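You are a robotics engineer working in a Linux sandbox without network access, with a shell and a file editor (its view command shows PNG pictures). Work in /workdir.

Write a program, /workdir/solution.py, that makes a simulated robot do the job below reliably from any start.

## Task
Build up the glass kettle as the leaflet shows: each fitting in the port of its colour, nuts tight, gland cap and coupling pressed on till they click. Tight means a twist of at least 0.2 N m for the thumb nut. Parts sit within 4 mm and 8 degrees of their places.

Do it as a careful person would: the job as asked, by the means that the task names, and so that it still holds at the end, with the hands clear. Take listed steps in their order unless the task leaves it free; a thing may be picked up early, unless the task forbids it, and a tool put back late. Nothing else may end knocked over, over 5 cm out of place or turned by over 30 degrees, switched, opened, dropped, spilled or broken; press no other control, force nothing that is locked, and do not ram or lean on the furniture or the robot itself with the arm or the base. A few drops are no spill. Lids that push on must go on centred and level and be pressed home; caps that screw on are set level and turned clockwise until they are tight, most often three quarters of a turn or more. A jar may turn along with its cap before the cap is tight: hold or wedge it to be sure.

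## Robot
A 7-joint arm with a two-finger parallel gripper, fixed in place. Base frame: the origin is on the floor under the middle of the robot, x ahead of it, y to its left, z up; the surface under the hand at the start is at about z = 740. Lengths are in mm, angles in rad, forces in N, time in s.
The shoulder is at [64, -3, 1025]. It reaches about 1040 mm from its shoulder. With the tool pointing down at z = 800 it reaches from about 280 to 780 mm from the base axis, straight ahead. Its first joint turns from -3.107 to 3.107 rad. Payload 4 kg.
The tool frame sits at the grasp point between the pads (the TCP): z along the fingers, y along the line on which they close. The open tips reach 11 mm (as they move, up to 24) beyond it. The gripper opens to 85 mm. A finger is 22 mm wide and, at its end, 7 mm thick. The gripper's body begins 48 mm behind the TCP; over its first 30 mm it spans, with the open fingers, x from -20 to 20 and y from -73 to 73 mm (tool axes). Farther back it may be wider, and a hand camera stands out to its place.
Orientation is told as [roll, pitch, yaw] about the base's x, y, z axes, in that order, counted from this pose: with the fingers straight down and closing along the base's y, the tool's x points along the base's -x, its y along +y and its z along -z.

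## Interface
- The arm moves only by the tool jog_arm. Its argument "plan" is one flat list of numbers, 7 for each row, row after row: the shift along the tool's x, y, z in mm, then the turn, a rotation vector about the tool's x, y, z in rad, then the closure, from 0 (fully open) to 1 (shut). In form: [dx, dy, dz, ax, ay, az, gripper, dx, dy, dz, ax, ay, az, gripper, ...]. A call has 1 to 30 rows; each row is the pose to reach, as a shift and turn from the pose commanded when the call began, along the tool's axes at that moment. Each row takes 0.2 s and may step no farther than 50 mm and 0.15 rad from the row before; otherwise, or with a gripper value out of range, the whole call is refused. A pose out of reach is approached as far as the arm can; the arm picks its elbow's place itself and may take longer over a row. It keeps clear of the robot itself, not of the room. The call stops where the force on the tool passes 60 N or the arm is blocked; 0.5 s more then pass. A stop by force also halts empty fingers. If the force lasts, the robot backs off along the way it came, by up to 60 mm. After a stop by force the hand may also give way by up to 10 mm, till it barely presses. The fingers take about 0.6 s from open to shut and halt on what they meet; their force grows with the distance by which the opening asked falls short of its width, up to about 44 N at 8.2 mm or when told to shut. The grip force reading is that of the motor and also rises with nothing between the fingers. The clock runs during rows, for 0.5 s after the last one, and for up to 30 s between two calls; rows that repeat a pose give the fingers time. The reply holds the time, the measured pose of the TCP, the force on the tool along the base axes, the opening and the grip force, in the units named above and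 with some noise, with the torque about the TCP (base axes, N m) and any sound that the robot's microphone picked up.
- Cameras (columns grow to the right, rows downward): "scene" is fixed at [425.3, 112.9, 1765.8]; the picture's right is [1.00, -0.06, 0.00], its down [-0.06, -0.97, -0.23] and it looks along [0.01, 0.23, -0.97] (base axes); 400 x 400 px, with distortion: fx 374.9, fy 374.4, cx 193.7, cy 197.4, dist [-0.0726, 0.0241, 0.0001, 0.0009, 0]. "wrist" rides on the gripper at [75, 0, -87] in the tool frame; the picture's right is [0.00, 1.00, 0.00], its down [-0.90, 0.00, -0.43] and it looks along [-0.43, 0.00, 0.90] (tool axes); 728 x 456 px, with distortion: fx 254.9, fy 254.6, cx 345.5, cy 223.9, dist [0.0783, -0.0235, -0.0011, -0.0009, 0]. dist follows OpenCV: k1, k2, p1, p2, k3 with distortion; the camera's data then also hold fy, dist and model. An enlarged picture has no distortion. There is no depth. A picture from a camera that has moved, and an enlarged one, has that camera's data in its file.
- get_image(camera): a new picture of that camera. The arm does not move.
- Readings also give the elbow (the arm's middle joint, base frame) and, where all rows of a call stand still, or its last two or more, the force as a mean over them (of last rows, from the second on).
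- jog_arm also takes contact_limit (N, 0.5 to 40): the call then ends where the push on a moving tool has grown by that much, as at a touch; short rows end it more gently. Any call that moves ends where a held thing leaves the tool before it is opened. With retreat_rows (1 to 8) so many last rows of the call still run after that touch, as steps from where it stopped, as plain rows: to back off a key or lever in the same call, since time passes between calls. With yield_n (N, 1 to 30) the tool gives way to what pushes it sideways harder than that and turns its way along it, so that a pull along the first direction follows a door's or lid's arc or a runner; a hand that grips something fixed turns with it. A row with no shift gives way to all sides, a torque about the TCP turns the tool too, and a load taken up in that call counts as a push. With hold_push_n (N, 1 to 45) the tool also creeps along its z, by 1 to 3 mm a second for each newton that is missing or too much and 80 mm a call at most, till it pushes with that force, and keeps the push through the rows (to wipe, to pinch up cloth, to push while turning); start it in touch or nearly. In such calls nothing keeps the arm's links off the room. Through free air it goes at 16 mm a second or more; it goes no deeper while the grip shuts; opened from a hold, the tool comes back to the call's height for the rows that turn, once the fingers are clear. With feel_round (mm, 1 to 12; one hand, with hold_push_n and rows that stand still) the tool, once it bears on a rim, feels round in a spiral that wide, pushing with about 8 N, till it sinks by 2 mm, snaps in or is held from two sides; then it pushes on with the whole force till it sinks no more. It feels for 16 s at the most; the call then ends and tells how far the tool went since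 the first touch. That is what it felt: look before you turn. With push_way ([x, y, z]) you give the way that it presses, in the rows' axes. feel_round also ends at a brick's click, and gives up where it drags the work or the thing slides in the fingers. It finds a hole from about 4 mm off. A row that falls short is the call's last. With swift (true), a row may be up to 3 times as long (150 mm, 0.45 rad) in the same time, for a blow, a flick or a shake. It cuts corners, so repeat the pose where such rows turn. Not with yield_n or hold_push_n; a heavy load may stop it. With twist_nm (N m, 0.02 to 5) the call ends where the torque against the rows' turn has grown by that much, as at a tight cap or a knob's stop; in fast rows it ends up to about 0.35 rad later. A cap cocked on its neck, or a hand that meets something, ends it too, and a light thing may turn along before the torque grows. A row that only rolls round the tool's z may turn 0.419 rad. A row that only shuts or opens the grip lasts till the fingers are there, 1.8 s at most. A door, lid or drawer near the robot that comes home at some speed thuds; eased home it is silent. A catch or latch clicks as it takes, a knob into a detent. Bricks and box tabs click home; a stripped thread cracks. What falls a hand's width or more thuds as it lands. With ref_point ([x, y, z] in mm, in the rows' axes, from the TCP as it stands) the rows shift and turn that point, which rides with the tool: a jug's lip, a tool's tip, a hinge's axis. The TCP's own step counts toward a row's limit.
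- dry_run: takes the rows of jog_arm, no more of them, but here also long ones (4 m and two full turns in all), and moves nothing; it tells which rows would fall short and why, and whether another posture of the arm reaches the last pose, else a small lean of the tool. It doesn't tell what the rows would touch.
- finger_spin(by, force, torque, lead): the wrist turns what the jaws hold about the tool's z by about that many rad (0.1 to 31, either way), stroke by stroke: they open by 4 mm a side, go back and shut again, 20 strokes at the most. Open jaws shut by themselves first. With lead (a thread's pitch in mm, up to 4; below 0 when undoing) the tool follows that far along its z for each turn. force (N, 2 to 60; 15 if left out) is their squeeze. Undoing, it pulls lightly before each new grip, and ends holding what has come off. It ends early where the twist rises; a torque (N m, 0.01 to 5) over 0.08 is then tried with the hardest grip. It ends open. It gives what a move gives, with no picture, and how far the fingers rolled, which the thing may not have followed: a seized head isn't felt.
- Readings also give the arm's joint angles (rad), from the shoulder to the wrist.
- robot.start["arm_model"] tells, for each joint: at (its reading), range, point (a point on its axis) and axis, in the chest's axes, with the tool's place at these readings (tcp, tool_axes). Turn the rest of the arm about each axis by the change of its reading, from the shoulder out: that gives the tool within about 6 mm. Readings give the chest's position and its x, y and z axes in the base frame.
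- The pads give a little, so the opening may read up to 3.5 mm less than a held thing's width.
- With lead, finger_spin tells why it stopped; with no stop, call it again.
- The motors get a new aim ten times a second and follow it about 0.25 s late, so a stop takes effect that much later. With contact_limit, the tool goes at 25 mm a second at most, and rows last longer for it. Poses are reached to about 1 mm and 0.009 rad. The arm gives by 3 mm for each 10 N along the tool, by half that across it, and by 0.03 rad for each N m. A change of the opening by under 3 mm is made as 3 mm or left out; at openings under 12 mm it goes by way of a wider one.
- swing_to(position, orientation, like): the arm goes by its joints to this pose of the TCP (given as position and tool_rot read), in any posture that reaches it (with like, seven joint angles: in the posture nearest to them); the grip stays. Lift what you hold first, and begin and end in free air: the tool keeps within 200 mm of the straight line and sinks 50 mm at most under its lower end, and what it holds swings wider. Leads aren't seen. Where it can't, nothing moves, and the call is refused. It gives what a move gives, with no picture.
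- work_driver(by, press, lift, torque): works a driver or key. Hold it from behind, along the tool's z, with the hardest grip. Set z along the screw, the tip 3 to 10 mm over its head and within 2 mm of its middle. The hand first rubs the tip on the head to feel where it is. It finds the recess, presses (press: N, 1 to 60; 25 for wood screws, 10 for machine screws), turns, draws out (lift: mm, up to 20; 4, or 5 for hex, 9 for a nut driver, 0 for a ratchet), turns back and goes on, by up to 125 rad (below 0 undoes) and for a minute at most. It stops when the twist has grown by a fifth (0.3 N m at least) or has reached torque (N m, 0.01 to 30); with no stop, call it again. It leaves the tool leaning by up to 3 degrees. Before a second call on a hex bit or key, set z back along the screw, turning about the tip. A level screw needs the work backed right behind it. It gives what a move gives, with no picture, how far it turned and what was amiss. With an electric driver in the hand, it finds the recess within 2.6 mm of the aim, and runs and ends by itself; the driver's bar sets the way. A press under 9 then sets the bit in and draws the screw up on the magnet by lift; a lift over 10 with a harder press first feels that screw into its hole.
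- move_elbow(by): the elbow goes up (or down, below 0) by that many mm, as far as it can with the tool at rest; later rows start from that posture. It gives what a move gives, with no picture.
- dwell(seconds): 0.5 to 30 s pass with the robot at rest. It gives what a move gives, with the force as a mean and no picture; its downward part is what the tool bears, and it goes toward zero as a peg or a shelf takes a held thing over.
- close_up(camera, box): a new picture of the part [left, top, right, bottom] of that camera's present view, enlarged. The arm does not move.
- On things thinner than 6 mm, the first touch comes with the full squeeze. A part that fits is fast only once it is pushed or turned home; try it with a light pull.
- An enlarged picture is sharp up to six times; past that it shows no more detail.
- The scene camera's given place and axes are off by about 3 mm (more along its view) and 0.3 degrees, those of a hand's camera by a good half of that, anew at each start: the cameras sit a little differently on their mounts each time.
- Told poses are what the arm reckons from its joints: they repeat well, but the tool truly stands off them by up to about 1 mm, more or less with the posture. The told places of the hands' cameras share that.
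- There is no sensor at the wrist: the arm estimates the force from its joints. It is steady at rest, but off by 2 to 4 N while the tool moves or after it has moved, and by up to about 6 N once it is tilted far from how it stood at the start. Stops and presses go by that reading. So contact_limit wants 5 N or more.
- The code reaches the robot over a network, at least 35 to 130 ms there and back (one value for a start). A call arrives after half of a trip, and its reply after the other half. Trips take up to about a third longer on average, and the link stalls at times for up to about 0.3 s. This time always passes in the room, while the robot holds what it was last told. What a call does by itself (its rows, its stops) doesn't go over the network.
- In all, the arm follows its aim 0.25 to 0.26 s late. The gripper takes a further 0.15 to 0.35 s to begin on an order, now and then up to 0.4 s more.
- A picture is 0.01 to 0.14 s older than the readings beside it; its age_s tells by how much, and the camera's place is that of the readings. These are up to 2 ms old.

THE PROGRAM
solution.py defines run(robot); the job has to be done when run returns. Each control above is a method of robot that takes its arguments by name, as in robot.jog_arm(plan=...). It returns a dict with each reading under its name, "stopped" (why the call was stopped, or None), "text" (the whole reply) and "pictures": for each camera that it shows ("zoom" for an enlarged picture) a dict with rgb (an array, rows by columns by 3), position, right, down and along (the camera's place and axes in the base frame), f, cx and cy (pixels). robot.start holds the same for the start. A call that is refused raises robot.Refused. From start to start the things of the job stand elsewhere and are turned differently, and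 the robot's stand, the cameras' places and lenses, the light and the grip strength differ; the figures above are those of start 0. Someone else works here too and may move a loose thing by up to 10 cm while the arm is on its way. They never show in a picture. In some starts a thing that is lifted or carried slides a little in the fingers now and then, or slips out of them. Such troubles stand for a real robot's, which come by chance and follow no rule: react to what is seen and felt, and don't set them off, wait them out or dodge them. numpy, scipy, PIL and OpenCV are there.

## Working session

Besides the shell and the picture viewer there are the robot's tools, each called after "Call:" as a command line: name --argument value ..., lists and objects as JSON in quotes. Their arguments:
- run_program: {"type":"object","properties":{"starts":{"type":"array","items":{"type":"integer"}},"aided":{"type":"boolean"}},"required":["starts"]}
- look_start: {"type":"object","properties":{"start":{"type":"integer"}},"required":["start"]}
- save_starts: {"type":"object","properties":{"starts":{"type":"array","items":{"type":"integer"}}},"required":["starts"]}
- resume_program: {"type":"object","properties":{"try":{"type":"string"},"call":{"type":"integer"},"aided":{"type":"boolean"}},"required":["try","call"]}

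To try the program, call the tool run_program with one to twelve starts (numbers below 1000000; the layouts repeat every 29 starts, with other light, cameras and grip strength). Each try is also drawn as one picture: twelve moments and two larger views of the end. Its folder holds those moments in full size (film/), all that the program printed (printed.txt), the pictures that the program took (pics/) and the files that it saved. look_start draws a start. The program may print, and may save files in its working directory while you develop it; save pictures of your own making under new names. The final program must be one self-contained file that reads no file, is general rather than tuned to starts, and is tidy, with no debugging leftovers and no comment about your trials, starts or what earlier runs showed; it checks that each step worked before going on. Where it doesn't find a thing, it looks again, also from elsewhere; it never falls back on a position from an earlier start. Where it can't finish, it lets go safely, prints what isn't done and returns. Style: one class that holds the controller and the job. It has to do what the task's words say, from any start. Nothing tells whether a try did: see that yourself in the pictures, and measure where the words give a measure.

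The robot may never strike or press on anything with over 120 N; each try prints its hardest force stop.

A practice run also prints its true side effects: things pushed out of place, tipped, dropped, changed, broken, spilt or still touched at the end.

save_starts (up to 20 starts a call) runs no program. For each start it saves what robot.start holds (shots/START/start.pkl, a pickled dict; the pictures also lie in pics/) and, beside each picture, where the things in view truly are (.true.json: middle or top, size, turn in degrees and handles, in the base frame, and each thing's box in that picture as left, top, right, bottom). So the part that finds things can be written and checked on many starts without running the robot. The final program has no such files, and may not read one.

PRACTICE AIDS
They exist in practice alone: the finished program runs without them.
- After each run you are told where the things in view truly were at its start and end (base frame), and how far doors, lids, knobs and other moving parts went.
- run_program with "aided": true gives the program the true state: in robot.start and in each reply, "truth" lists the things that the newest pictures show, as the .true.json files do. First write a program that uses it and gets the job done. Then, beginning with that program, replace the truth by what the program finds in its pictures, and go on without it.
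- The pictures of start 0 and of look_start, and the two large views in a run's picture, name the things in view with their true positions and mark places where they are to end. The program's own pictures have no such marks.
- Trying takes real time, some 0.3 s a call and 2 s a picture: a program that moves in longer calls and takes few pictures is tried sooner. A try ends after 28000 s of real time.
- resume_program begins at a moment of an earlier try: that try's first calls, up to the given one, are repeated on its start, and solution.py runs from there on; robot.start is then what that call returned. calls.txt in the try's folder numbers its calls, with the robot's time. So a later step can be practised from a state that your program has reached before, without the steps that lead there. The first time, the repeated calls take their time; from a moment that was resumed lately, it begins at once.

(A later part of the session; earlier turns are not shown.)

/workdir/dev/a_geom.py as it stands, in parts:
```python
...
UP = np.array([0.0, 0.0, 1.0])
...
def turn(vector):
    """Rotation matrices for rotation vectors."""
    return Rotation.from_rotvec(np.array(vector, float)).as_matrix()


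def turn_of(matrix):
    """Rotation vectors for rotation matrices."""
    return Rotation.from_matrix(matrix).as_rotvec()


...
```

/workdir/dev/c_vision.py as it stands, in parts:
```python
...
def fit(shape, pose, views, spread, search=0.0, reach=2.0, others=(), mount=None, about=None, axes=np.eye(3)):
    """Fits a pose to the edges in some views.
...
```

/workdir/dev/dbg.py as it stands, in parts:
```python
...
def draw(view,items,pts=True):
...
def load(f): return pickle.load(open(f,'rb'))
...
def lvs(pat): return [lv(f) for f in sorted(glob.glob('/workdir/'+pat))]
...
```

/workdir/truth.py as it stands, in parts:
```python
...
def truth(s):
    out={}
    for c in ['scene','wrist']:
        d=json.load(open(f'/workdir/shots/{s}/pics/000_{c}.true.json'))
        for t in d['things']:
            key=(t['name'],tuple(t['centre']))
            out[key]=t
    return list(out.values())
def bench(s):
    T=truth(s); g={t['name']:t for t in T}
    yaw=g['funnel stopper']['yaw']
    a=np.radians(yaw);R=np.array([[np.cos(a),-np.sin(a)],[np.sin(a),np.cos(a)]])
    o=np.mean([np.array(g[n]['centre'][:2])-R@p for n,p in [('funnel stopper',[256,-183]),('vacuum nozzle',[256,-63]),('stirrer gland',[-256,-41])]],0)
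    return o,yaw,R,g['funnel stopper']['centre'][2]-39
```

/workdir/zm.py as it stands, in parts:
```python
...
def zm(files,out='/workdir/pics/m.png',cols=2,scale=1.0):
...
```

```bash
cd /workdir && cat dev/f_arm.py dev/devhooks.py dev/dbg.py truth.py zm.py; tail -70 solution.py
```

```text
class KettleBuilder:
    """The arm's controller and the job."""

    def __init__(self, robot):
        self.robot = robot
        start = robot.start
        model, chest = start["arm_model"], np.array(start["chest position"])
        self.zero = np.array(model["at"])
        self.limits = np.array(model["range"])
        self.joint_points = np.array(model["point"]) + chest
        self.joint_axes = unit(model["axis"])
        self.zero_tool = (np.array(model["tcp"]) + chest, np.array(model["tool_axes"]).T)
        self.base = self.joint_points[0] * [1, 1, 0]
        self.lens = start["pictures"]["wrist"]
        self.gains = balance_of([self.lens])
        self.mount = np.zeros(6)
        self.opening = OPEN
        self.held = None
        self.kettle = None
        self.loose = {}
        self.fitted = {}
        self.heights = None
        self.note(start)

    # ------------------------------------------------------------ the arm

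    def note(self, reply):
        self.tool = (np.array(reply["position"], float),
                     Rotation.from_euler("xyz", reply["tool_rot"]).as_matrix() @ TOOL_DOWN)
        self.joints = np.array(reply["joint angles"])
        self.width = reply["width"]
        self.force = np.array(reply.get("mean force", reply["contact_force"]))
        return reply

    def forward(self, joints):
        """Tool poses, and the joints' points and axes, for rows of joint angles."""
        count = len(joints)
        shift, rotation = np.zeros((count, 3)), np.tile(np.eye(3), (count, 1, 1))
        points, axes = [], []
        for k, (point, axis) in enumerate(zip(self.joint_points, self.joint_axes)):
            points.append(shift + rotation @ point)
            axes.append(rotation @ axis)
            rotation = rotation @ turn(np.outer(joints[:, k] - self.zero[k], axis))
            shift = points[-1] - rotation @ point
        return shift + rotation @ self.zero_tool[0], rotation @ self.zero_tool[1], np.stack(points, 1), np.stack(axes, 1)

    def solve(self, positions, rotations, joints, rounds=25):
        """Joint angles for tool poses, from a guess whose elbow swivel is kept, and how far they keep from trouble."""
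        joints = np.array(joints, float)
        for _ in range(rounds):
            at, turned, points, axes = self.forward(joints)
            error = np.hstack([(positions - at) / 300, turn_of(rotations @ turned.transpose(0, 2, 1))])
            if np.abs(error).max() < 5e-4:
                break
            columns = np.concatenate([np.cross(axes, at[:, None] - points) / 300, axes], -1)
            columns[:, 2] = 0
            step = columns @ np.linalg.solve(columns.transpose(0, 2, 1) @ columns + 1e-3 * np.eye(6), error[..., None])
            joints += step[..., 0] / np.maximum(1, np.abs(step).max(1) / 0.6)
        margin = np.minimum(joints - self.limits[:, 0], self.limits[:, 1] - joints).min(1)
        margin = np.minimum.reduce([margin, joints[:, 3] - 0.2, joints[:, 5] - 0.1, joints[:, 1] + 0.7])
        return joints, np.where(np.abs(error).max(1) < 3e-3, margin, -1.0)

    def postures(self, tools, drop=0.0):
        """The best posture for each tool pose, and its cost; it must also serve so much lower down."""
        swivels = np.array([0.0, -0.6, 0.6, -1.2, 1.2])
        positions, rotations = (np.repeat([t[k] for t in tools], len(swivels), 0) for k in (0, 1))
        wrists = positions - 310 * rotations[:, :, 2] - self.base
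        guess = np.tile([0.0, 0.5, 0.0, 1.4, 0.0, 1.2, 0.0], (len(positions), 1))
        guess[:, 2] = np.tile(swivels, len(tools))
        guess[:, 0] = azimuth(wrists.T) + 0.5 * guess[:, 2]
        guess[:, 6] = wrap(azimuth(rotations[:, :, 0].T) - guess[:, 0])
        joints = self.solve(positions, rotations, guess)[0]
        flipped = wrap(joints[:, 5]) < 0
        joints[flipped] = (joints[flipped] + [0, 0, 0, 0, np.pi, 0, np.pi]) * [1, 1, 1, 1, 1, -1, 1]
        joints, margin = self.solve(positions, rotations, wrap(joints), 6)
        if np.any(drop):
            margin = np.minimum(margin, self.solve(positions - np.repeat(np.broadcast_to(drop, (len(tools), 3)),
                                                                         len(swivels), 0), rotations, joints, 8)[1])
        cost = 0.5 * np.abs(joints[:, 2]) + 4 * np.maximum(0.4 - margin, 0) + 0.1 * np.abs(joints[:, 4])
        cost = np.where(margin > 0.08, cost, np.inf).reshape(len(tools), -1)
        best = cost.argmin(1)
        rows = np.arange(len(tools))
        return joints.reshape(len(tools), -1, 7)[rows, best], cost[rows, best]

    def follow(self, tools, step=45.0, settle=0, **options):
        """Takes the tool through these poses; returns the last reply."""
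        path = [self.tool]
        for position, rotation in tools:
            last_position, last_rotation = path[-1]
            swing = turn_of(rotation @ last_rotation.T)
            count = int(max(np.linalg.norm(position - last_position) / step, np.linalg.norm(swing) / 0.135)) + 1
            path += [(last_position + (position - last_position) * k / count, turn(swing * k / count) @ last_rotation)
                     for k in range(1, count + 1)]
        path = path[1:] + path[-1:] * settle
        closure = float(np.clip(1 - self.opening / OPEN, 0, 1))
        reference = self.tool
        while True:
            rows, path = path[:30], path[30:]
            shifts = [compose(inverse(reference), pose) for pose in rows]
            plan = [float(x) for shift, rotation in shifts for x in (*shift, *turn_of(rotation), closure)]
            reply = self.note(self.robot.jog_arm(plan=plan, **options))
            if reply["stopped"] or not path:
                return reply
            reference = rows[-1]

    def move(self, position, rotation=None, **options):
        return self.follow([(np.array(position, float), self.tool[1] if rotation is None else rotation)], **options)

    def set_opening(self, opening):
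        self.opening = float(np.clip(opening, 0, OPEN))
        return self.note(self.robot.jog_arm(plan=[0.0] * 6 + [1 - self.opening / OPEN]))

    def swing(self, tool, joints):
        try:
            self.note(self.robot.swing_to(
                position=tool[0].tolist(), like=joints.tolist(),
                orientation=Rotation.from_matrix(tool[1] @ TOOL_DOWN).as_euler("xyz").tolist()))
        except self.robot.Refused:
            return False
        return True

    def joint_path(self, first, last):
        """Tool poses along a straight line between two postures, spaced to fit the arm's rows."""
        positions, rotations = self.forward(np.linspace(first, last, 200))[:2]
        effort = np.maximum(np.linalg.norm(np.diff(positions, axis=0), axis=1) / 42,
                            np.linalg.norm(turn_of(rotations[1:] @ rotations[:-1].transpose(0, 2, 1)), axis=1) / 0.115)
        effort = np.r_[0, np.cumsum(effort)]
        picks = np.searchsorted(effort, np.linspace(0, effort[-1], int(effort[-1]) + 2)[1:-1])
        return [(positions[k], rotations[k]) for k in picks]

    # ------------------------------------------------------------ the camera

    def camera_at(self, tool):
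        eye, axes = compose(tool, (CAMERA_AT, camera_axes()))
        return {"eye": eye, "axes": axes, "f": self.lens["f"], "centre": np.array([self.lens["cx"], self.lens["cy"]])}

    def picture(self, points, border=0.0):
        """An enlarged picture from the hand's camera that shows these points and so many mm round them."""
        pixels, depth = project(self.camera_at(self.tool), np.atleast_2d(points))
        size = np.array(self.lens["rgb"].shape[1::-1], float)
        pad = (border * self.lens["f"] / depth)[:, None]
        low, high = (pixels - pad).min(0), (pixels + pad).max(0)
        half = size / 2 * np.clip(((high - low) / size).max(), 1 / 6, 1)
        centre = np.clip((low + high) / 2, half, size - half)
        box = np.r_[centre - half, centre + half].round().astype(int).tolist()
        picture = self.robot.close_up(camera="wrist", box=box)["pictures"]["zoom"]
        return make_view(picture, self.gains, self.mount, self.width)

    def viewpoints(self, eye, target):
        """Tool poses that put the camera at eye and see the target clear of the fingers."""
        sight = unit(target - eye)
        tools = []
        for yaw in np.arange(16) * np.pi / 8:
            for clear in (0.2, 0.45):
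                rotation = frame(sight, -heading(yaw)) @ turn([0, CAMERA_LEAN - clear, 0])
                if rotation[2, 2] < -0.45:
                    tools.append((eye - rotation @ CAMERA_AT, rotation))
        return tools
import pickle, time
_LOG = open("log.txt", "w")
np.set_printoptions(suppress=True, linewidth=250, precision=2)
_T0 = time.time()
def log(*a):
    print(*a, file=_LOG, flush=True)
class _Spy:
    def __init__(s, r):
        s.r, s.start, s.Refused, s.n, s.clock = r, r.start, r.Refused, 0, 0
    def __getattr__(s, name):
        def call(**kw):
            s.n += 1
            try:
                r = getattr(s.r, name)(**kw)
            except s.r.Refused as e:
                log("  #%d" % s.n, name, "REFUSED", e); raise
            s.clock = r.get("clock", s.clock)
            if name == "close_up":
                log("  #%d pic" % s.n, kw["box"]); return r
            if name == "get_image": return r
            extra = {k: v for k, v in r.items() if k not in ("clock", "position", "tool_rot", "contact_force", "ft_torque", "width", "grasp_force", "joint angles", "elbow", "chest position", "chest axes", "text", "stopped", "pictures", "truth", "joints allow a turn about the tool's z of", "mean force")}
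            opts = {k: v for k, v in kw.items() if k not in ("plan", "position", "orientation", "like")}
            log("  #%d t%.0f r%.0f" % (s.n, s.clock, time.time() - _T0), name[:5], len(kw.get("plan", [])) // 7, opts or "", "p", r.get("position"), r.get("tool_rot"), "f", r.get("contact_force"), r.get("ft_torque"), "w", r.get("width"), r.get("grasp_force"), "q", np.array(r.get("joint angles", [])), r["stopped"] or "", extra or "")
            return r
        return call
def keep(name, view):
    v = {k: view[k] for k in ("f", "width", "centre", "eye", "axes", "tool") if k in view}
    v["jpg"] = cv2.imencode(".jpg", np.clip(view["rgb"], 0, 255).astype(np.uint8), [cv2.IMWRITE_JPEG_QUALITY, 97, cv2.IMWRITE_JPEG_SAMPLING_FACTOR, cv2.IMWRITE_JPEG_SAMPLING_FACTOR_444])[1]
    pickle.dump(v, open(name + ".pkl", "wb"))
import sys,glob,pickle,time
sys.path.insert(0,'/workdir')
exec(''.join(open(f).read() for f in sorted(glob.glob('/workdir/dev/[a-e]_*.py'))))
from zm import zm
from truth import truth,bench
def draw(view,items,pts=True):
    im=np.clip(view['rgb'],0,255).astype(np.uint8).copy()
    for shape,pose in items:
        e=edges_of(shape,pose,view)
        if len(e['points'])==0: continue
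        px=edge_pixels(e,pose,view)[0]; off,m,sc=nearest_edges(e,pose,view,0.7)
        for u,ok in zip(px,(m>0.3)&(np.abs(off)<0.45+.7*sc)):
            cv2.circle(im,tuple((u*16).astype(int)),12,(0,255,255) if ok else (255,0,255),-1,cv2.LINE_AA,4)
    return im
def load(f): return pickle.load(open(f,'rb'))
np.set_printoptions(suppress=True,linewidth=200,precision=3)
def lv(f):
    v=load(f); v['rgb']=cv2.imdecode(v.pop('jpg'),1).astype(np.float32); v['name']=f.split('/')[-1][:-4]; return v
def lvs(pat): return [lv(f) for f in sorted(glob.glob('/workdir/'+pat))]
def u8(v): return np.clip(v['rgb'],0,255).astype(np.uint8)
import json,pickle,numpy as np
def truth(s):
    out={}
    for c in ['scene','wrist']:
        d=json.load(open(f'/workdir/shots/{s}/pics/000_{c}.true.json'))
        for t in d['things']:
            key=(t['name'],tuple(t['centre']))
            out[key]=t
    return list(out.values())
def bench(s):
    T=truth(s); g={t['name']:t for t in T}
    yaw=g['funnel stopper']['yaw']
    a=np.radians(yaw);R=np.array([[np.cos(a),-np.sin(a)],[np.sin(a),np.cos(a)]])
    o=np.mean([np.array(g[n]['centre'][:2])-R@p for n,p in [('funnel stopper',[256,-183]),('vacuum nozzle',[256,-63]),('stirrer gland',[-256,-41])]],0)
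    return o,yaw,R,g['funnel stopper']['centre'][2]-39
import sys,pickle,numpy as np,cv2
def zm(files,out='/workdir/pics/m.png',cols=2,scale=1.0):
    ims=[]
    for f in files:
        z=pickle.load(open(f,'rb')) if isinstance(f,str) else dict(rgb=f)
        im=np.ascontiguousarray(z['rgb'][...,::-1])
        if scale!=1: im=cv2.resize(im,None,fx=scale,fy=scale,interpolation=cv2.INTER_AREA if scale<1 else cv2.INTER_CUBIC)
        if isinstance(f,str): cv2.putText(im,f.split('/')[-1][:-4],(4,14),0,.5,(0,255,255),1)
        ims.append(im)
    w=max(i.shape[1] for i in ims);h=max(i.shape[0] for i in ims);rows=(len(ims)+cols-1)//cols
    W=np.zeros((h*rows,w*min(cols,len(ims)),3),np.uint8)
    for k,im in enumerate(ims): W[(k//cols)*h:(k//cols)*h+im.shape[0],(k%cols)*w:(k%cols)*w+im.shape[1]]=im
    cv2.imwrite(out,W)
if __name__=='__main__': zm(sys.argv[4:],sys.argv[1],int(sys.argv[2]),float(sys.argv[3]))
        half = size / 2 * np.clip(((high - low) / size).max(), 1 / 6, 1)
        centre = np.clip((low + high) / 2, half, size - half)
        box = np.r_[centre - half, centre + half].round().astype(int).tolist()
        picture = self.robot.close_up(camera="wrist", box=box)["pictures"]["zoom"]
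        return make_view(picture, self.gains, self.mount, self.width)

    def viewpoints(self, eye, target):
        """Tool poses that put the camera at eye and see the target clear of the fingers."""
        sight = unit(target - eye)
        tools = []
        for yaw in np.arange(16) * np.pi / 8:
            for clear in (0.2, 0.45):
                rotation = frame(sight, -heading(yaw)) @ turn([0, CAMERA_LEAN - clear, 0])
                if rotation[2, 2] < -0.45:
                    tools.append((eye - rotation @ CAMERA_AT, rotation))
        return tools
import pickle, time
_LOG = open("log.txt", "w")
np.set_printoptions(suppress=True, linewidth=250, precision=2)
_T0 = time.time()
def log(*a):
    print(*a, file=_LOG, flush=True)
class _Spy:
    def __init__(s, r):
        s.r, s.start, s.Refused, s.n, s.clock = r, r.start, r.Refused, 0, 0
    def __getattr__(s, name):
        def call(**kw):
            s.n += 1
            try:
                r = getattr(s.r, name)(**kw)
            except s.r.Refused as e:
                log("  #%d" % s.n, name, "REFUSED", e); raise
            s.clock = r.get("clock", s.clock)
            if name == "close_up":
                log("  #%d pic" % s.n, kw["box"]); return r
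            if name == "get_image": return r
            extra = {k: v for k, v in r.items() if k not in ("clock", "position", "tool_rot", "contact_force", "ft_torque", "width", "grasp_force", "joint angles", "elbow", "chest position", "chest axes", "text", "stopped", "pictures", "truth", "joints allow a turn about the tool's z of", "mean force")}
            opts = {k: v for k, v in kw.items() if k not in ("plan", "position", "orientation", "like")}
            log("  #%d t%.0f r%.0f" % (s.n, s.clock, time.time() - _T0), name[:5], len(kw.get("plan", [])) // 7, opts or "", "p", r.get("position"), r.get("tool_rot"), "f", r.get("contact_force"), r.get("ft_torque"), "w", r.get("width"), r.get("grasp_force"), "q", np.array(r.get("joint angles", [])), r["stopped"] or "", extra or "")
            return r
        return call
def keep(name, view):
    v = {k: view[k] for k in ("f", "width", "centre", "eye", "axes", "tool") if k in view}
    v["jpg"] = cv2.imencode(".jpg", np.clip(view["rgb"], 0, 255).astype(np.uint8), [cv2.IMWRITE_JPEG_QUALITY, 97, cv2.IMWRITE_JPEG_SAMPLING_FACTOR, cv2.IMWRITE_JPEG_SAMPLING_FACTOR_444])[1]
    pickle.dump(v, open(name + ".pkl", "wb"))
def run(robot):
    robot=_Spy(robot); k=KettleBuilder(robot); P=robot.start['pictures']
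    vs=[make_view(P['scene'],balance_of([P['scene']])),make_view(P['wrist'],k.gains,k.mount,85)]
    o=find_flange(vs)[0]
    def go(tools):
        q,c=k.postures(tools); c=c+0.25*np.abs(q-k.joints).max(1); i=c.argmin()
        if not np.isfinite(c[i]): log('unreachable'); return False
        k.follow(k.joint_path(k.joints,q[i])+[tools[i]],settle=1)
        log('dq',k.joints-q[i],'err',k.tool[0]-tools[i][0],turn_of(k.tool[1]@tools[i][1].T)*1000)
        if np.abs(k.joints-q[i]).max()>0.3: k.swing(tools[i],q[i])
        return True
    def pic(name,X,b):
        v=k.picture(X,b); keep('v%03d_%s'%(robot.n,name),v); log('camtool',k.tool[1].T@(v['tool'][0]-k.tool[0]),turn_of(k.tool[1].T@v['tool'][1])*1000); return v
    out=unit(o*[1,1,0]-k.base); side=np.cross(UP,out); az=azimuth(out)
    top=o+UP*100
    for yaw in (-2.0,0,2.0):
        go([(o+UP*270,tool_down(az+np.pi+yaw))]); pic('kettle',top,95)
    for d in (side*.6-out*.3,-out*.7,-side*.6-out*.3):
        go(k.viewpoints(top+270*unit(UP+d),top)); pic('kettle',top,95)
    for y,xs in ((-270,(-330,-110,110,330)),(-70,(330,110,-110,-330)),(100,(-280,0,280))):
        for x in xs:
            t=o+out*y*1.0-side*x
            eye=t+UP*400
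            r=np.linalg.norm((eye-k.base)[:2]); eye[:2]=k.base[:2]+(eye-k.base)[:2]*np.clip(r,330,720)/r
            if go(k.viewpoints(eye,o+(t-o)*0.8)): pic('survey',o+(t-o)*0.8,200)
```

View /workdir/start0/pics/000_scene.png

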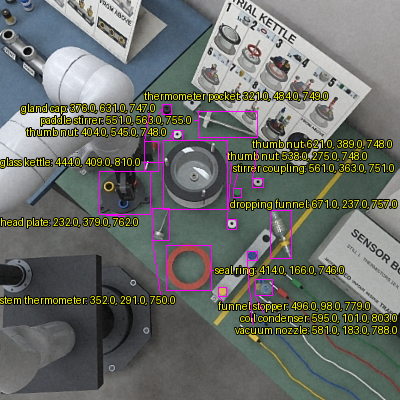

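```bash
cd /workdir && ls runs/006_start0 runs/007_start0 && cat dev/meas.py && python3 -c "
from truth import *
for t in truth(0): print(t)"
```

```text
runs/006_start0:
calls.txt
film
film.png
log.txt
pics
printed.txt
solution.py
z001_kettle.pkl
z002_bush.pkl
z003_kettle_side.pkl
z004_plate.pkl
z005_plate_side.pkl
z006_stirrer.pkl
z007_paddle.pkl
z008_pocket.pkl
z009_thermo.pkl
z010_funnel.pkl
z011_cond_side.pkl
z012_cond_top.pkl
z013_nozzle_side.pkl
z014_stopper_side.pkl
z015_nut_side.pkl
z016_gland_side.pkl
z017_cap_side.pkl
z018_gland_top.pkl
z019_cap_top.pkl
z020_nut_top.pkl
z021_leaflet.pkl
z022_leaf.pkl
z023_leaf.pkl
z024_leaf.pkl
z025_leaf.pkl
z026_leaf.pkl
z027_leaf.pkl

runs/007_start0:
calls.txt
film
film.png
log.txt
pics
printed.txt
solution.py
v004_kettle.pkl
v007_kettle.pkl
v010_kettle.pkl
v012_kettle.pkl
v015_kettle.pkl
v018_kettle.pkl
v020_survey.pkl
v022_survey.pkl
v024_survey.pkl
v027_survey.pkl
v029_survey.pkl
v031_survey.pkl
v033_survey.pkl
v035_survey.pkl
v037_survey.pkl
v039_survey.pkl
v042_survey.pkl
import pickle,numpy as np,cv2,sys
sys.path.insert(0,'/workdir')
def project(pic,X):
    A=np.array([pic['right'],pic['down'],pic['along']]); c=(X-pic['position'])@A.T
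    return np.stack([pic['f']*c[...,0]/c[...,2]+pic['cx'],pic['f']*c[...,1]/c[...,2]+pic['cy']],-1)
def ray(pic,u):
    d=pic['along']+pic['right']*(u[0]-pic['cx'])/pic['f']+pic['down']*(u[1]-pic['cy'])/pic['f']; return d/np.linalg.norm(d)
def onz(pic,u,z):
    d=ray(pic,u); return pic['position']+d*(z-pic['position'][2])/d[2]
def rect(pic,o,a,b,ra,rb,s=8,grid=10):
    A,B=np.meshgrid(np.arange(ra[0]*s,ra[1]*s)/s,np.arange(rb[0]*s,rb[1]*s)/s)
    u=project(pic,o+A[...,None]*a+B[...,None]*b).astype(np.float32)
    im=cv2.remap(pic['rgb'],u[...,0],u[...,1],cv2.INTER_CUBIC).copy()
    for k in range(int(ra[0]),int(ra[1])):
        x=int((k-ra[0])*s); L=14 if k%10==0 else 8 if k%5==0 else 3
        for y in (0,int(-rb[0]*s)): cv2.line(im,(x,y),(x,y+L),(0,255,255),1)
        if k%grid==0: cv2.putText(im,str(k),(x+2,24),0,.4,(0,255,255),1)
    for k in range(int(rb[0]),int(rb[1])):
        y=int((k-rb[0])*s); L=14 if k%10==0 else 8 if k%5==0 else 3
        cv2.line(im,(0,y),(L,y),(0,255,255),1)
    return im
def side(pic,o,a,ra,r,s=8):
    a=a/np.linalg.norm(a); b=np.cross(a,pic['position']-o); b/=np.linalg.norm(b)
    return rect(pic,o,a,b,ra,(-r,r),s)
L=lambda n,d='runs/006_start0':pickle.load(open(__import__('glob').glob(f'/workdir/{d}/z{n:03d}*')[0],'rb'))
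def circ(im,pic,c,r,col=(0,255,255),a=np.array([0,0,1.]),s=1):
    e=np.cross(a,[1,0,0.3]);e/=np.linalg.norm(e);f=np.cross(a,e);t=np.linspace(0,2*np.pi,int(20+r*3))[:,None]
    for u in project(pic,np.array(c)+r*(np.cos(t)*e+np.sin(t)*f)): cv2.circle(im,tuple(((u+.5)*s*16-8).astype(int)),8,col,-1,cv2.LINE_AA,4)
def rim(pic,pts,z=None,r=None,c=None):
    """fit a level circle to picture points, with its z or r known"""
    from scipy.optimize import least_squares
    def res(x):
        zz=x[2] if z is None else z; rr=x[2] if r is None else r
        return [np.linalg.norm(onz(pic,u,zz)[:2]-x[:2])-rr for u in pts]
    x0=np.r_[np.mean([onz(pic,u,z or c)[:2] for u in pts],0),c if z is None else 20]
    s=least_squares(res,x0); return s.x.round(2),np.abs(s.fun).max().round(2)
{'name': 'paddle stirrer', 'centre': [551.0, 563.0, 755.0], 'size': [51.0, 51.0, 180.0], 'yaw': 75.0, 'tilt': 96, 'foot_top_z': [709.0, 800.0], 'box': [432, 247, 495, 316]}
{'name': 'seal ring', 'centre': [414.0, 166.0, 746.0], 'size': [120.0, 120.0, 12.0], 'yaw': -135.0, 'tilt': 0, 'foot_top_z': [740.0, 752.0], 'box': [200, 181, 275, 248]}
{'name': 'head plate', 'centre': [232.0, 379.0, 762.0], 'size': [147.0, 144.0, 44.0], 'yaw': 129.0, 'tilt': 0, 'foot_top_z': [740.0, 784.0], 'box': [328, 43, 433, 161]}
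{'name': 'stirrer gland', 'centre': [234.0, 561.0, 817.0], 'size': [26.0, 26.0, 46.0], 'yaw': -45.0, 'tilt': 0, 'foot_top_z': [794.0, 840.0], 'box': [521, 80, 557, 109]}
{'name': 'thermometer pocket', 'centre': [321.0, 484.0, 749.0], 'size': [24.0, 24.0, 84.0], 'yaw': 158.0, 'tilt': 84, 'foot_top_z': [730.0, 768.0], 'box': [407, 149, 464, 180]}
{'name': 'stem thermometer', 'centre': [352.0, 291.0, 750.0], 'size': [34.0, 34.0, 90.0], 'yaw': -25.0, 'tilt': 79, 'foot_top_z': [720.0, 780.0], 'box': [279, 163, 336, 191]}
{'name': 'dropping funnel', 'centre': [671.0, 237.0, 757.0], 'size': [34.0, 34.0, 129.0], 'yaw': -165.0, 'tilt': 87, 'foot_top_z': [737.0, 777.0], 'box': [263, 319, 324, 339]}
{'name': 'funnel stopper', 'centre': [496.0, 98.0, 779.0], 'size': [22.0, 22.0, 30.0], 'yaw': -45.0, 'tilt': 0, 'foot_top_z': [764.0, 794.0], 'box': [188, 262, 207, 278]}
{'name': 'coil condenser', 'centre': [595.0, 101.0, 803.0], 'size': [32.0, 39.0, 126.0], 'yaw': -172.0, 'tilt': 0, 'foot_top_z': [740.0, 866.0]}
{'name': 'vacuum nozzle', 'centre': [581.0, 183.0, 788.0], 'size': [22.0, 22.0, 49.0], 'yaw': -45.0, 'tilt': 0, 'foot_top_z': [764.0, 813.0], 'box': [249, 301, 264, 321]}
{'name': 'gland cap', 'centre': [376.0, 631.0, 747.0], 'size': [26.0, 26.0, 14.0], 'yaw': -59.0, 'tilt': 0, 'foot_top_z': [740.0, 754.0], 'box': [509, 186, 532, 204]}
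{'name': 'stirrer coupling', 'centre': [561.0, 363.0, 751.0], 'size': [22.0, 22.0, 22.0], 'yaw': -20.0, 'tilt': 0, 'foot_top_z': [740.0, 762.0]}
{'name': 'thumb nut', 'centre': [538.0, 275.0, 748.0], 'size': [26.0, 26.0, 17.0], 'yaw': 6.0, 'tilt': 0, 'foot_top_z': [740.0, 757.0], 'box': [300, 270, 315, 284]}
{'name': 'thumb nut', 'centre': [621.0, 389.0, 748.0], 'size': [26.0, 26.0, 17.0], 'yaw': -8.0, 'tilt': 0, 'foot_top_z': [740.0, 757.0], 'box': [359, 303, 372, 317]}
{'name': 'thumb nut', 'centre': [404.0, 545.0, 748.0], 'size': [26.0, 26.0, 17.0], 'yaw': 23.0, 'tilt': 0, 'foot_top_z': [740.0, 757.0], 'box': [454, 204, 473, 220]}
{'name': 'glass kettle', 'centre': [444.0, 409.0, 810.0], 'size': [166.0, 166.0, 140.0], 'yaw': -45.0, 'tilt': 0, 'foot_top_z': [740.0, 880.0], 'box': [330, 186, 446, 312]}
```

```bash
cd /workdir && python3 zm.py pics/m.png 2 1 runs/006_start0/z00[1-6]*.pkl && python3 zm.py pics/m2.png 3 0.7 runs/006_start0/z00[7-9]*.pkl runs/006_start0/z01*.pkl runs/006_start0/z020*.pkl runs/006_start0/z021*.pkl
```

```text
(no output)
```

View /workdir/pics/m.png

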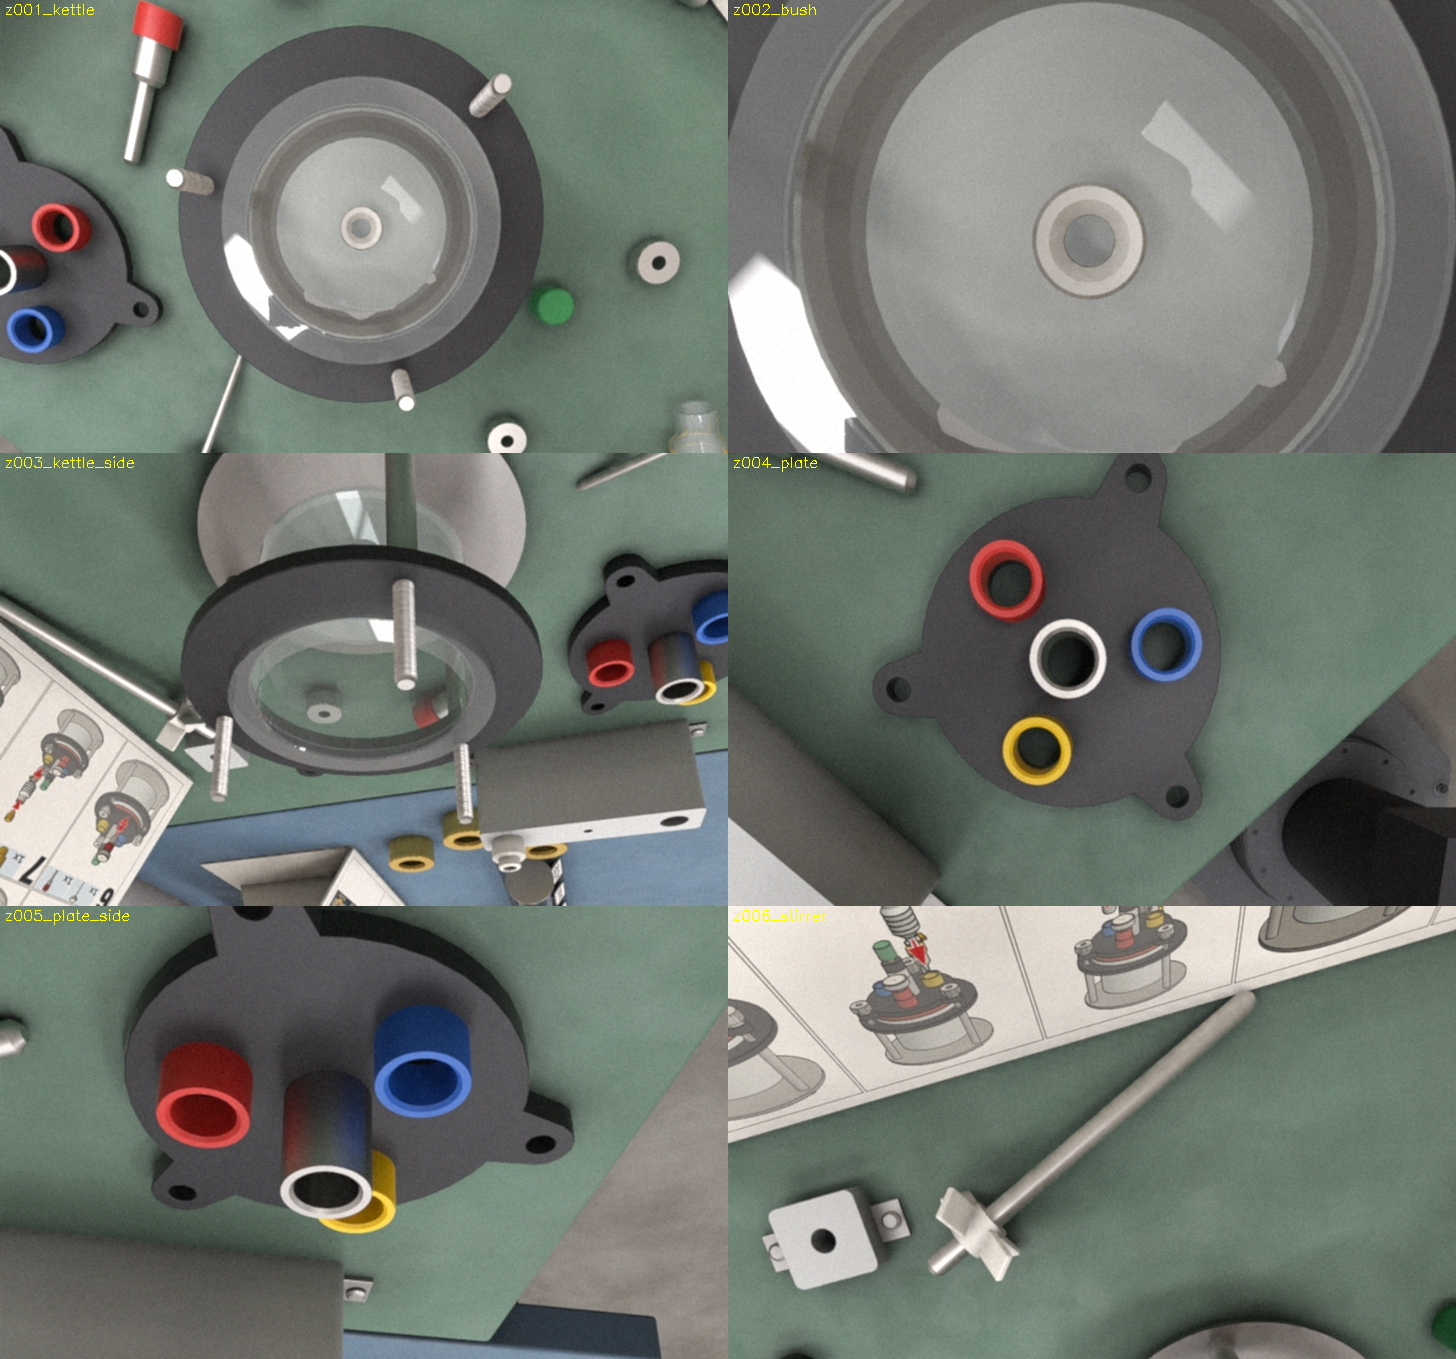

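View /workdir/pics/m2.png

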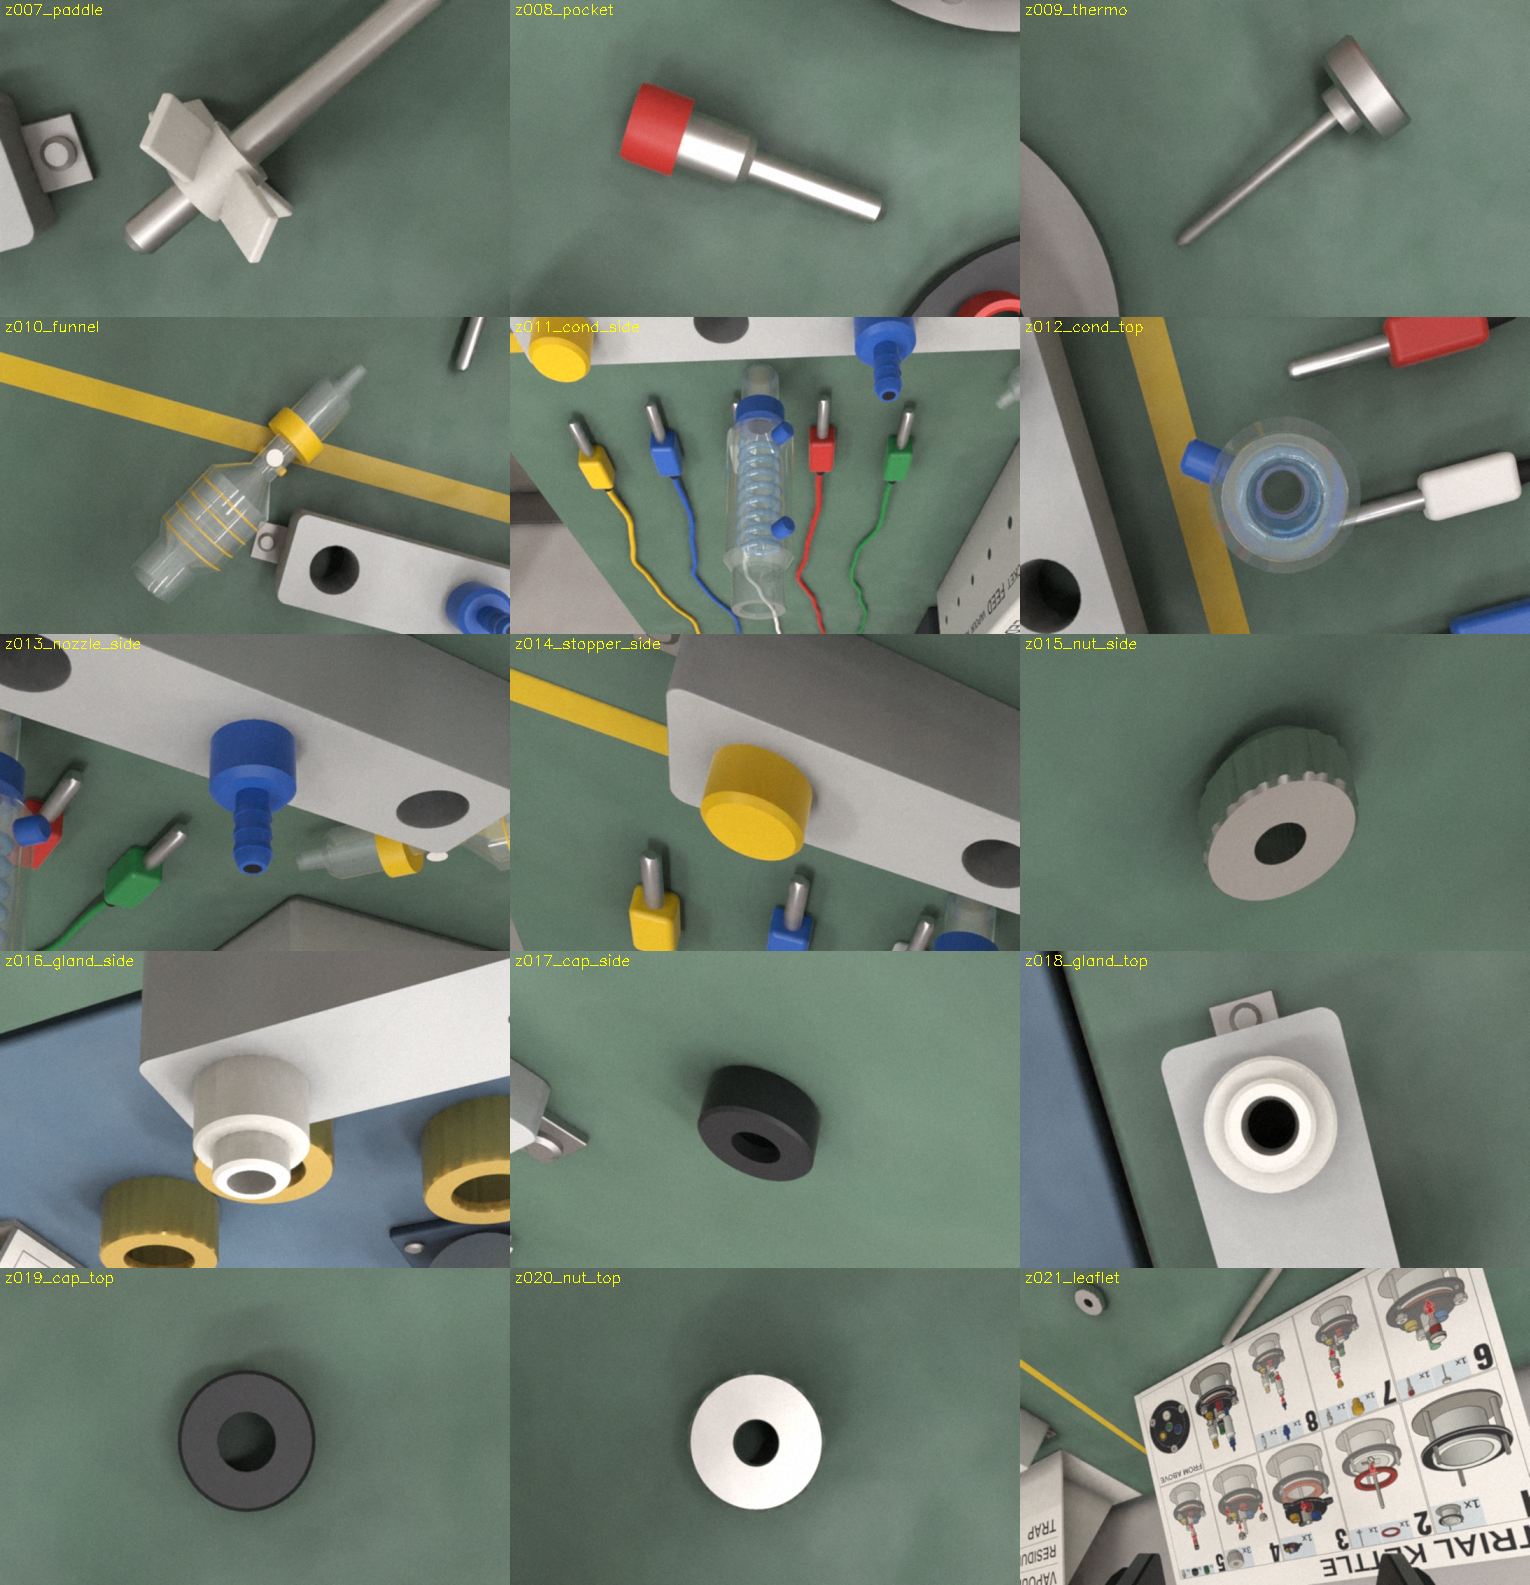

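```bash
cd /workdir && python3 - <<'E'
import pickle,glob,numpy as np
from zm import zm
ims=[np.ascontiguousarray(pickle.load(open(f,'rb'))['rgb'][::-1,::-1]) for f in sorted(glob.glob('runs/006_start0/z02[2-7]*'))]
zm(ims,'pics/m.png',2,1.0)
E
```

```text
(no output)
```

View /workdir/pics/m.png

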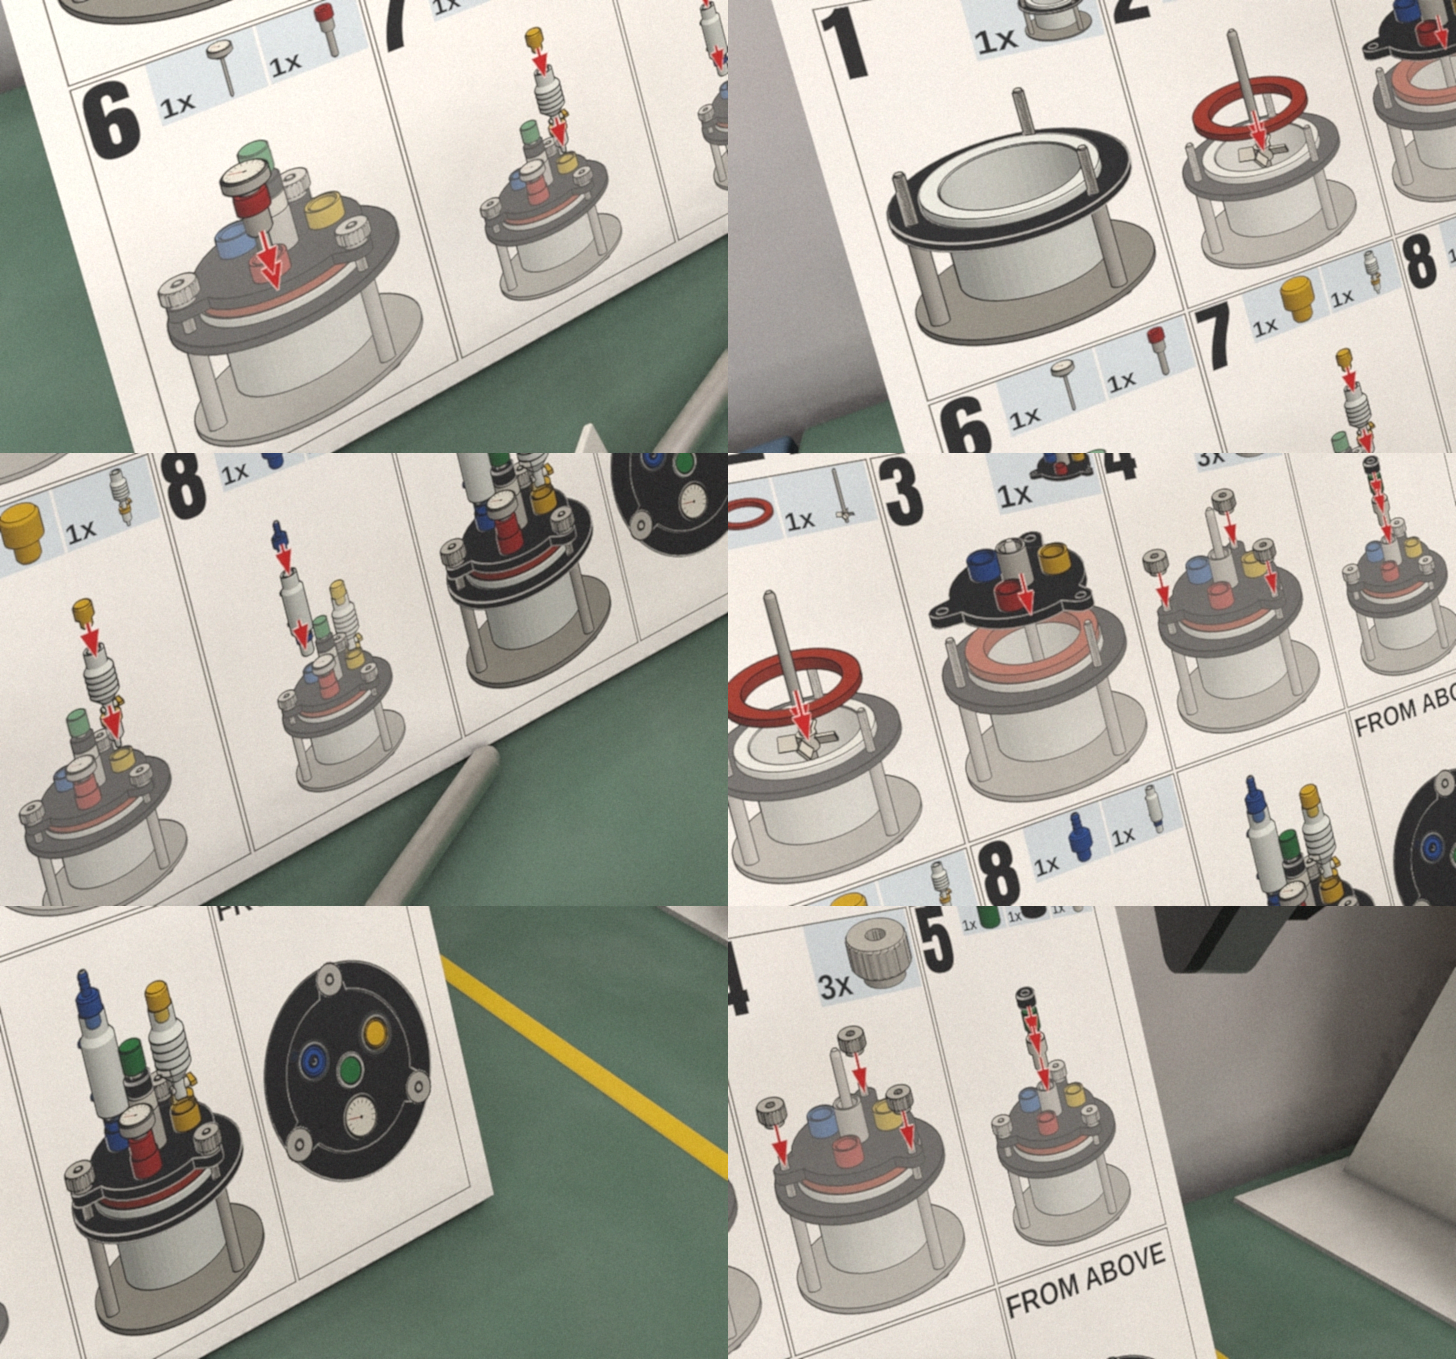

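```bash
cd /workdir && cat > dev/t1.py <<'E'
exec(open('/workdir/dev/dbg.py').read())
ims=[]
for s in (0,1):
    vs=lvs(f'runs/007_start{s}/v*_kettle.pkl')
    o,yaw,R,z=bench(s)
    pose=(np.r_[o,740.],turn(UP*np.radians(yaw+(0 if s else 0))))
    print(o,yaw)
    mount=np.zeros(6)
    pose,sup=fit('kettle',pose,vs,[5,5,2,.002,.002,.03],search=5,reach=4,mount=mount)
    print(pose[0],turn_of(pose[1]),sup,mount)
    if s==0: ims+=[draw(v,[('kettle',pose)]) for v in vs]
zm([ims[i] for i in (1,3,4,5)],cols=2)
E
python3 dev/t1.py
```

```text
[444.307 408.653] -45.0
[444.102 408.801 740.212] [-0.001 -0.002 -0.787] 0.5357697126504167 [-0.791  1.164  0.315 -0.     0.01  -0.001]
[ 653. -125.] -90.0
[ 653.481 -125.448  740.081] [ 0.004  0.    -1.565] 0.5425174873342955 [-2.039  0.01   0.999 -0.     0.009 -0.002]
```

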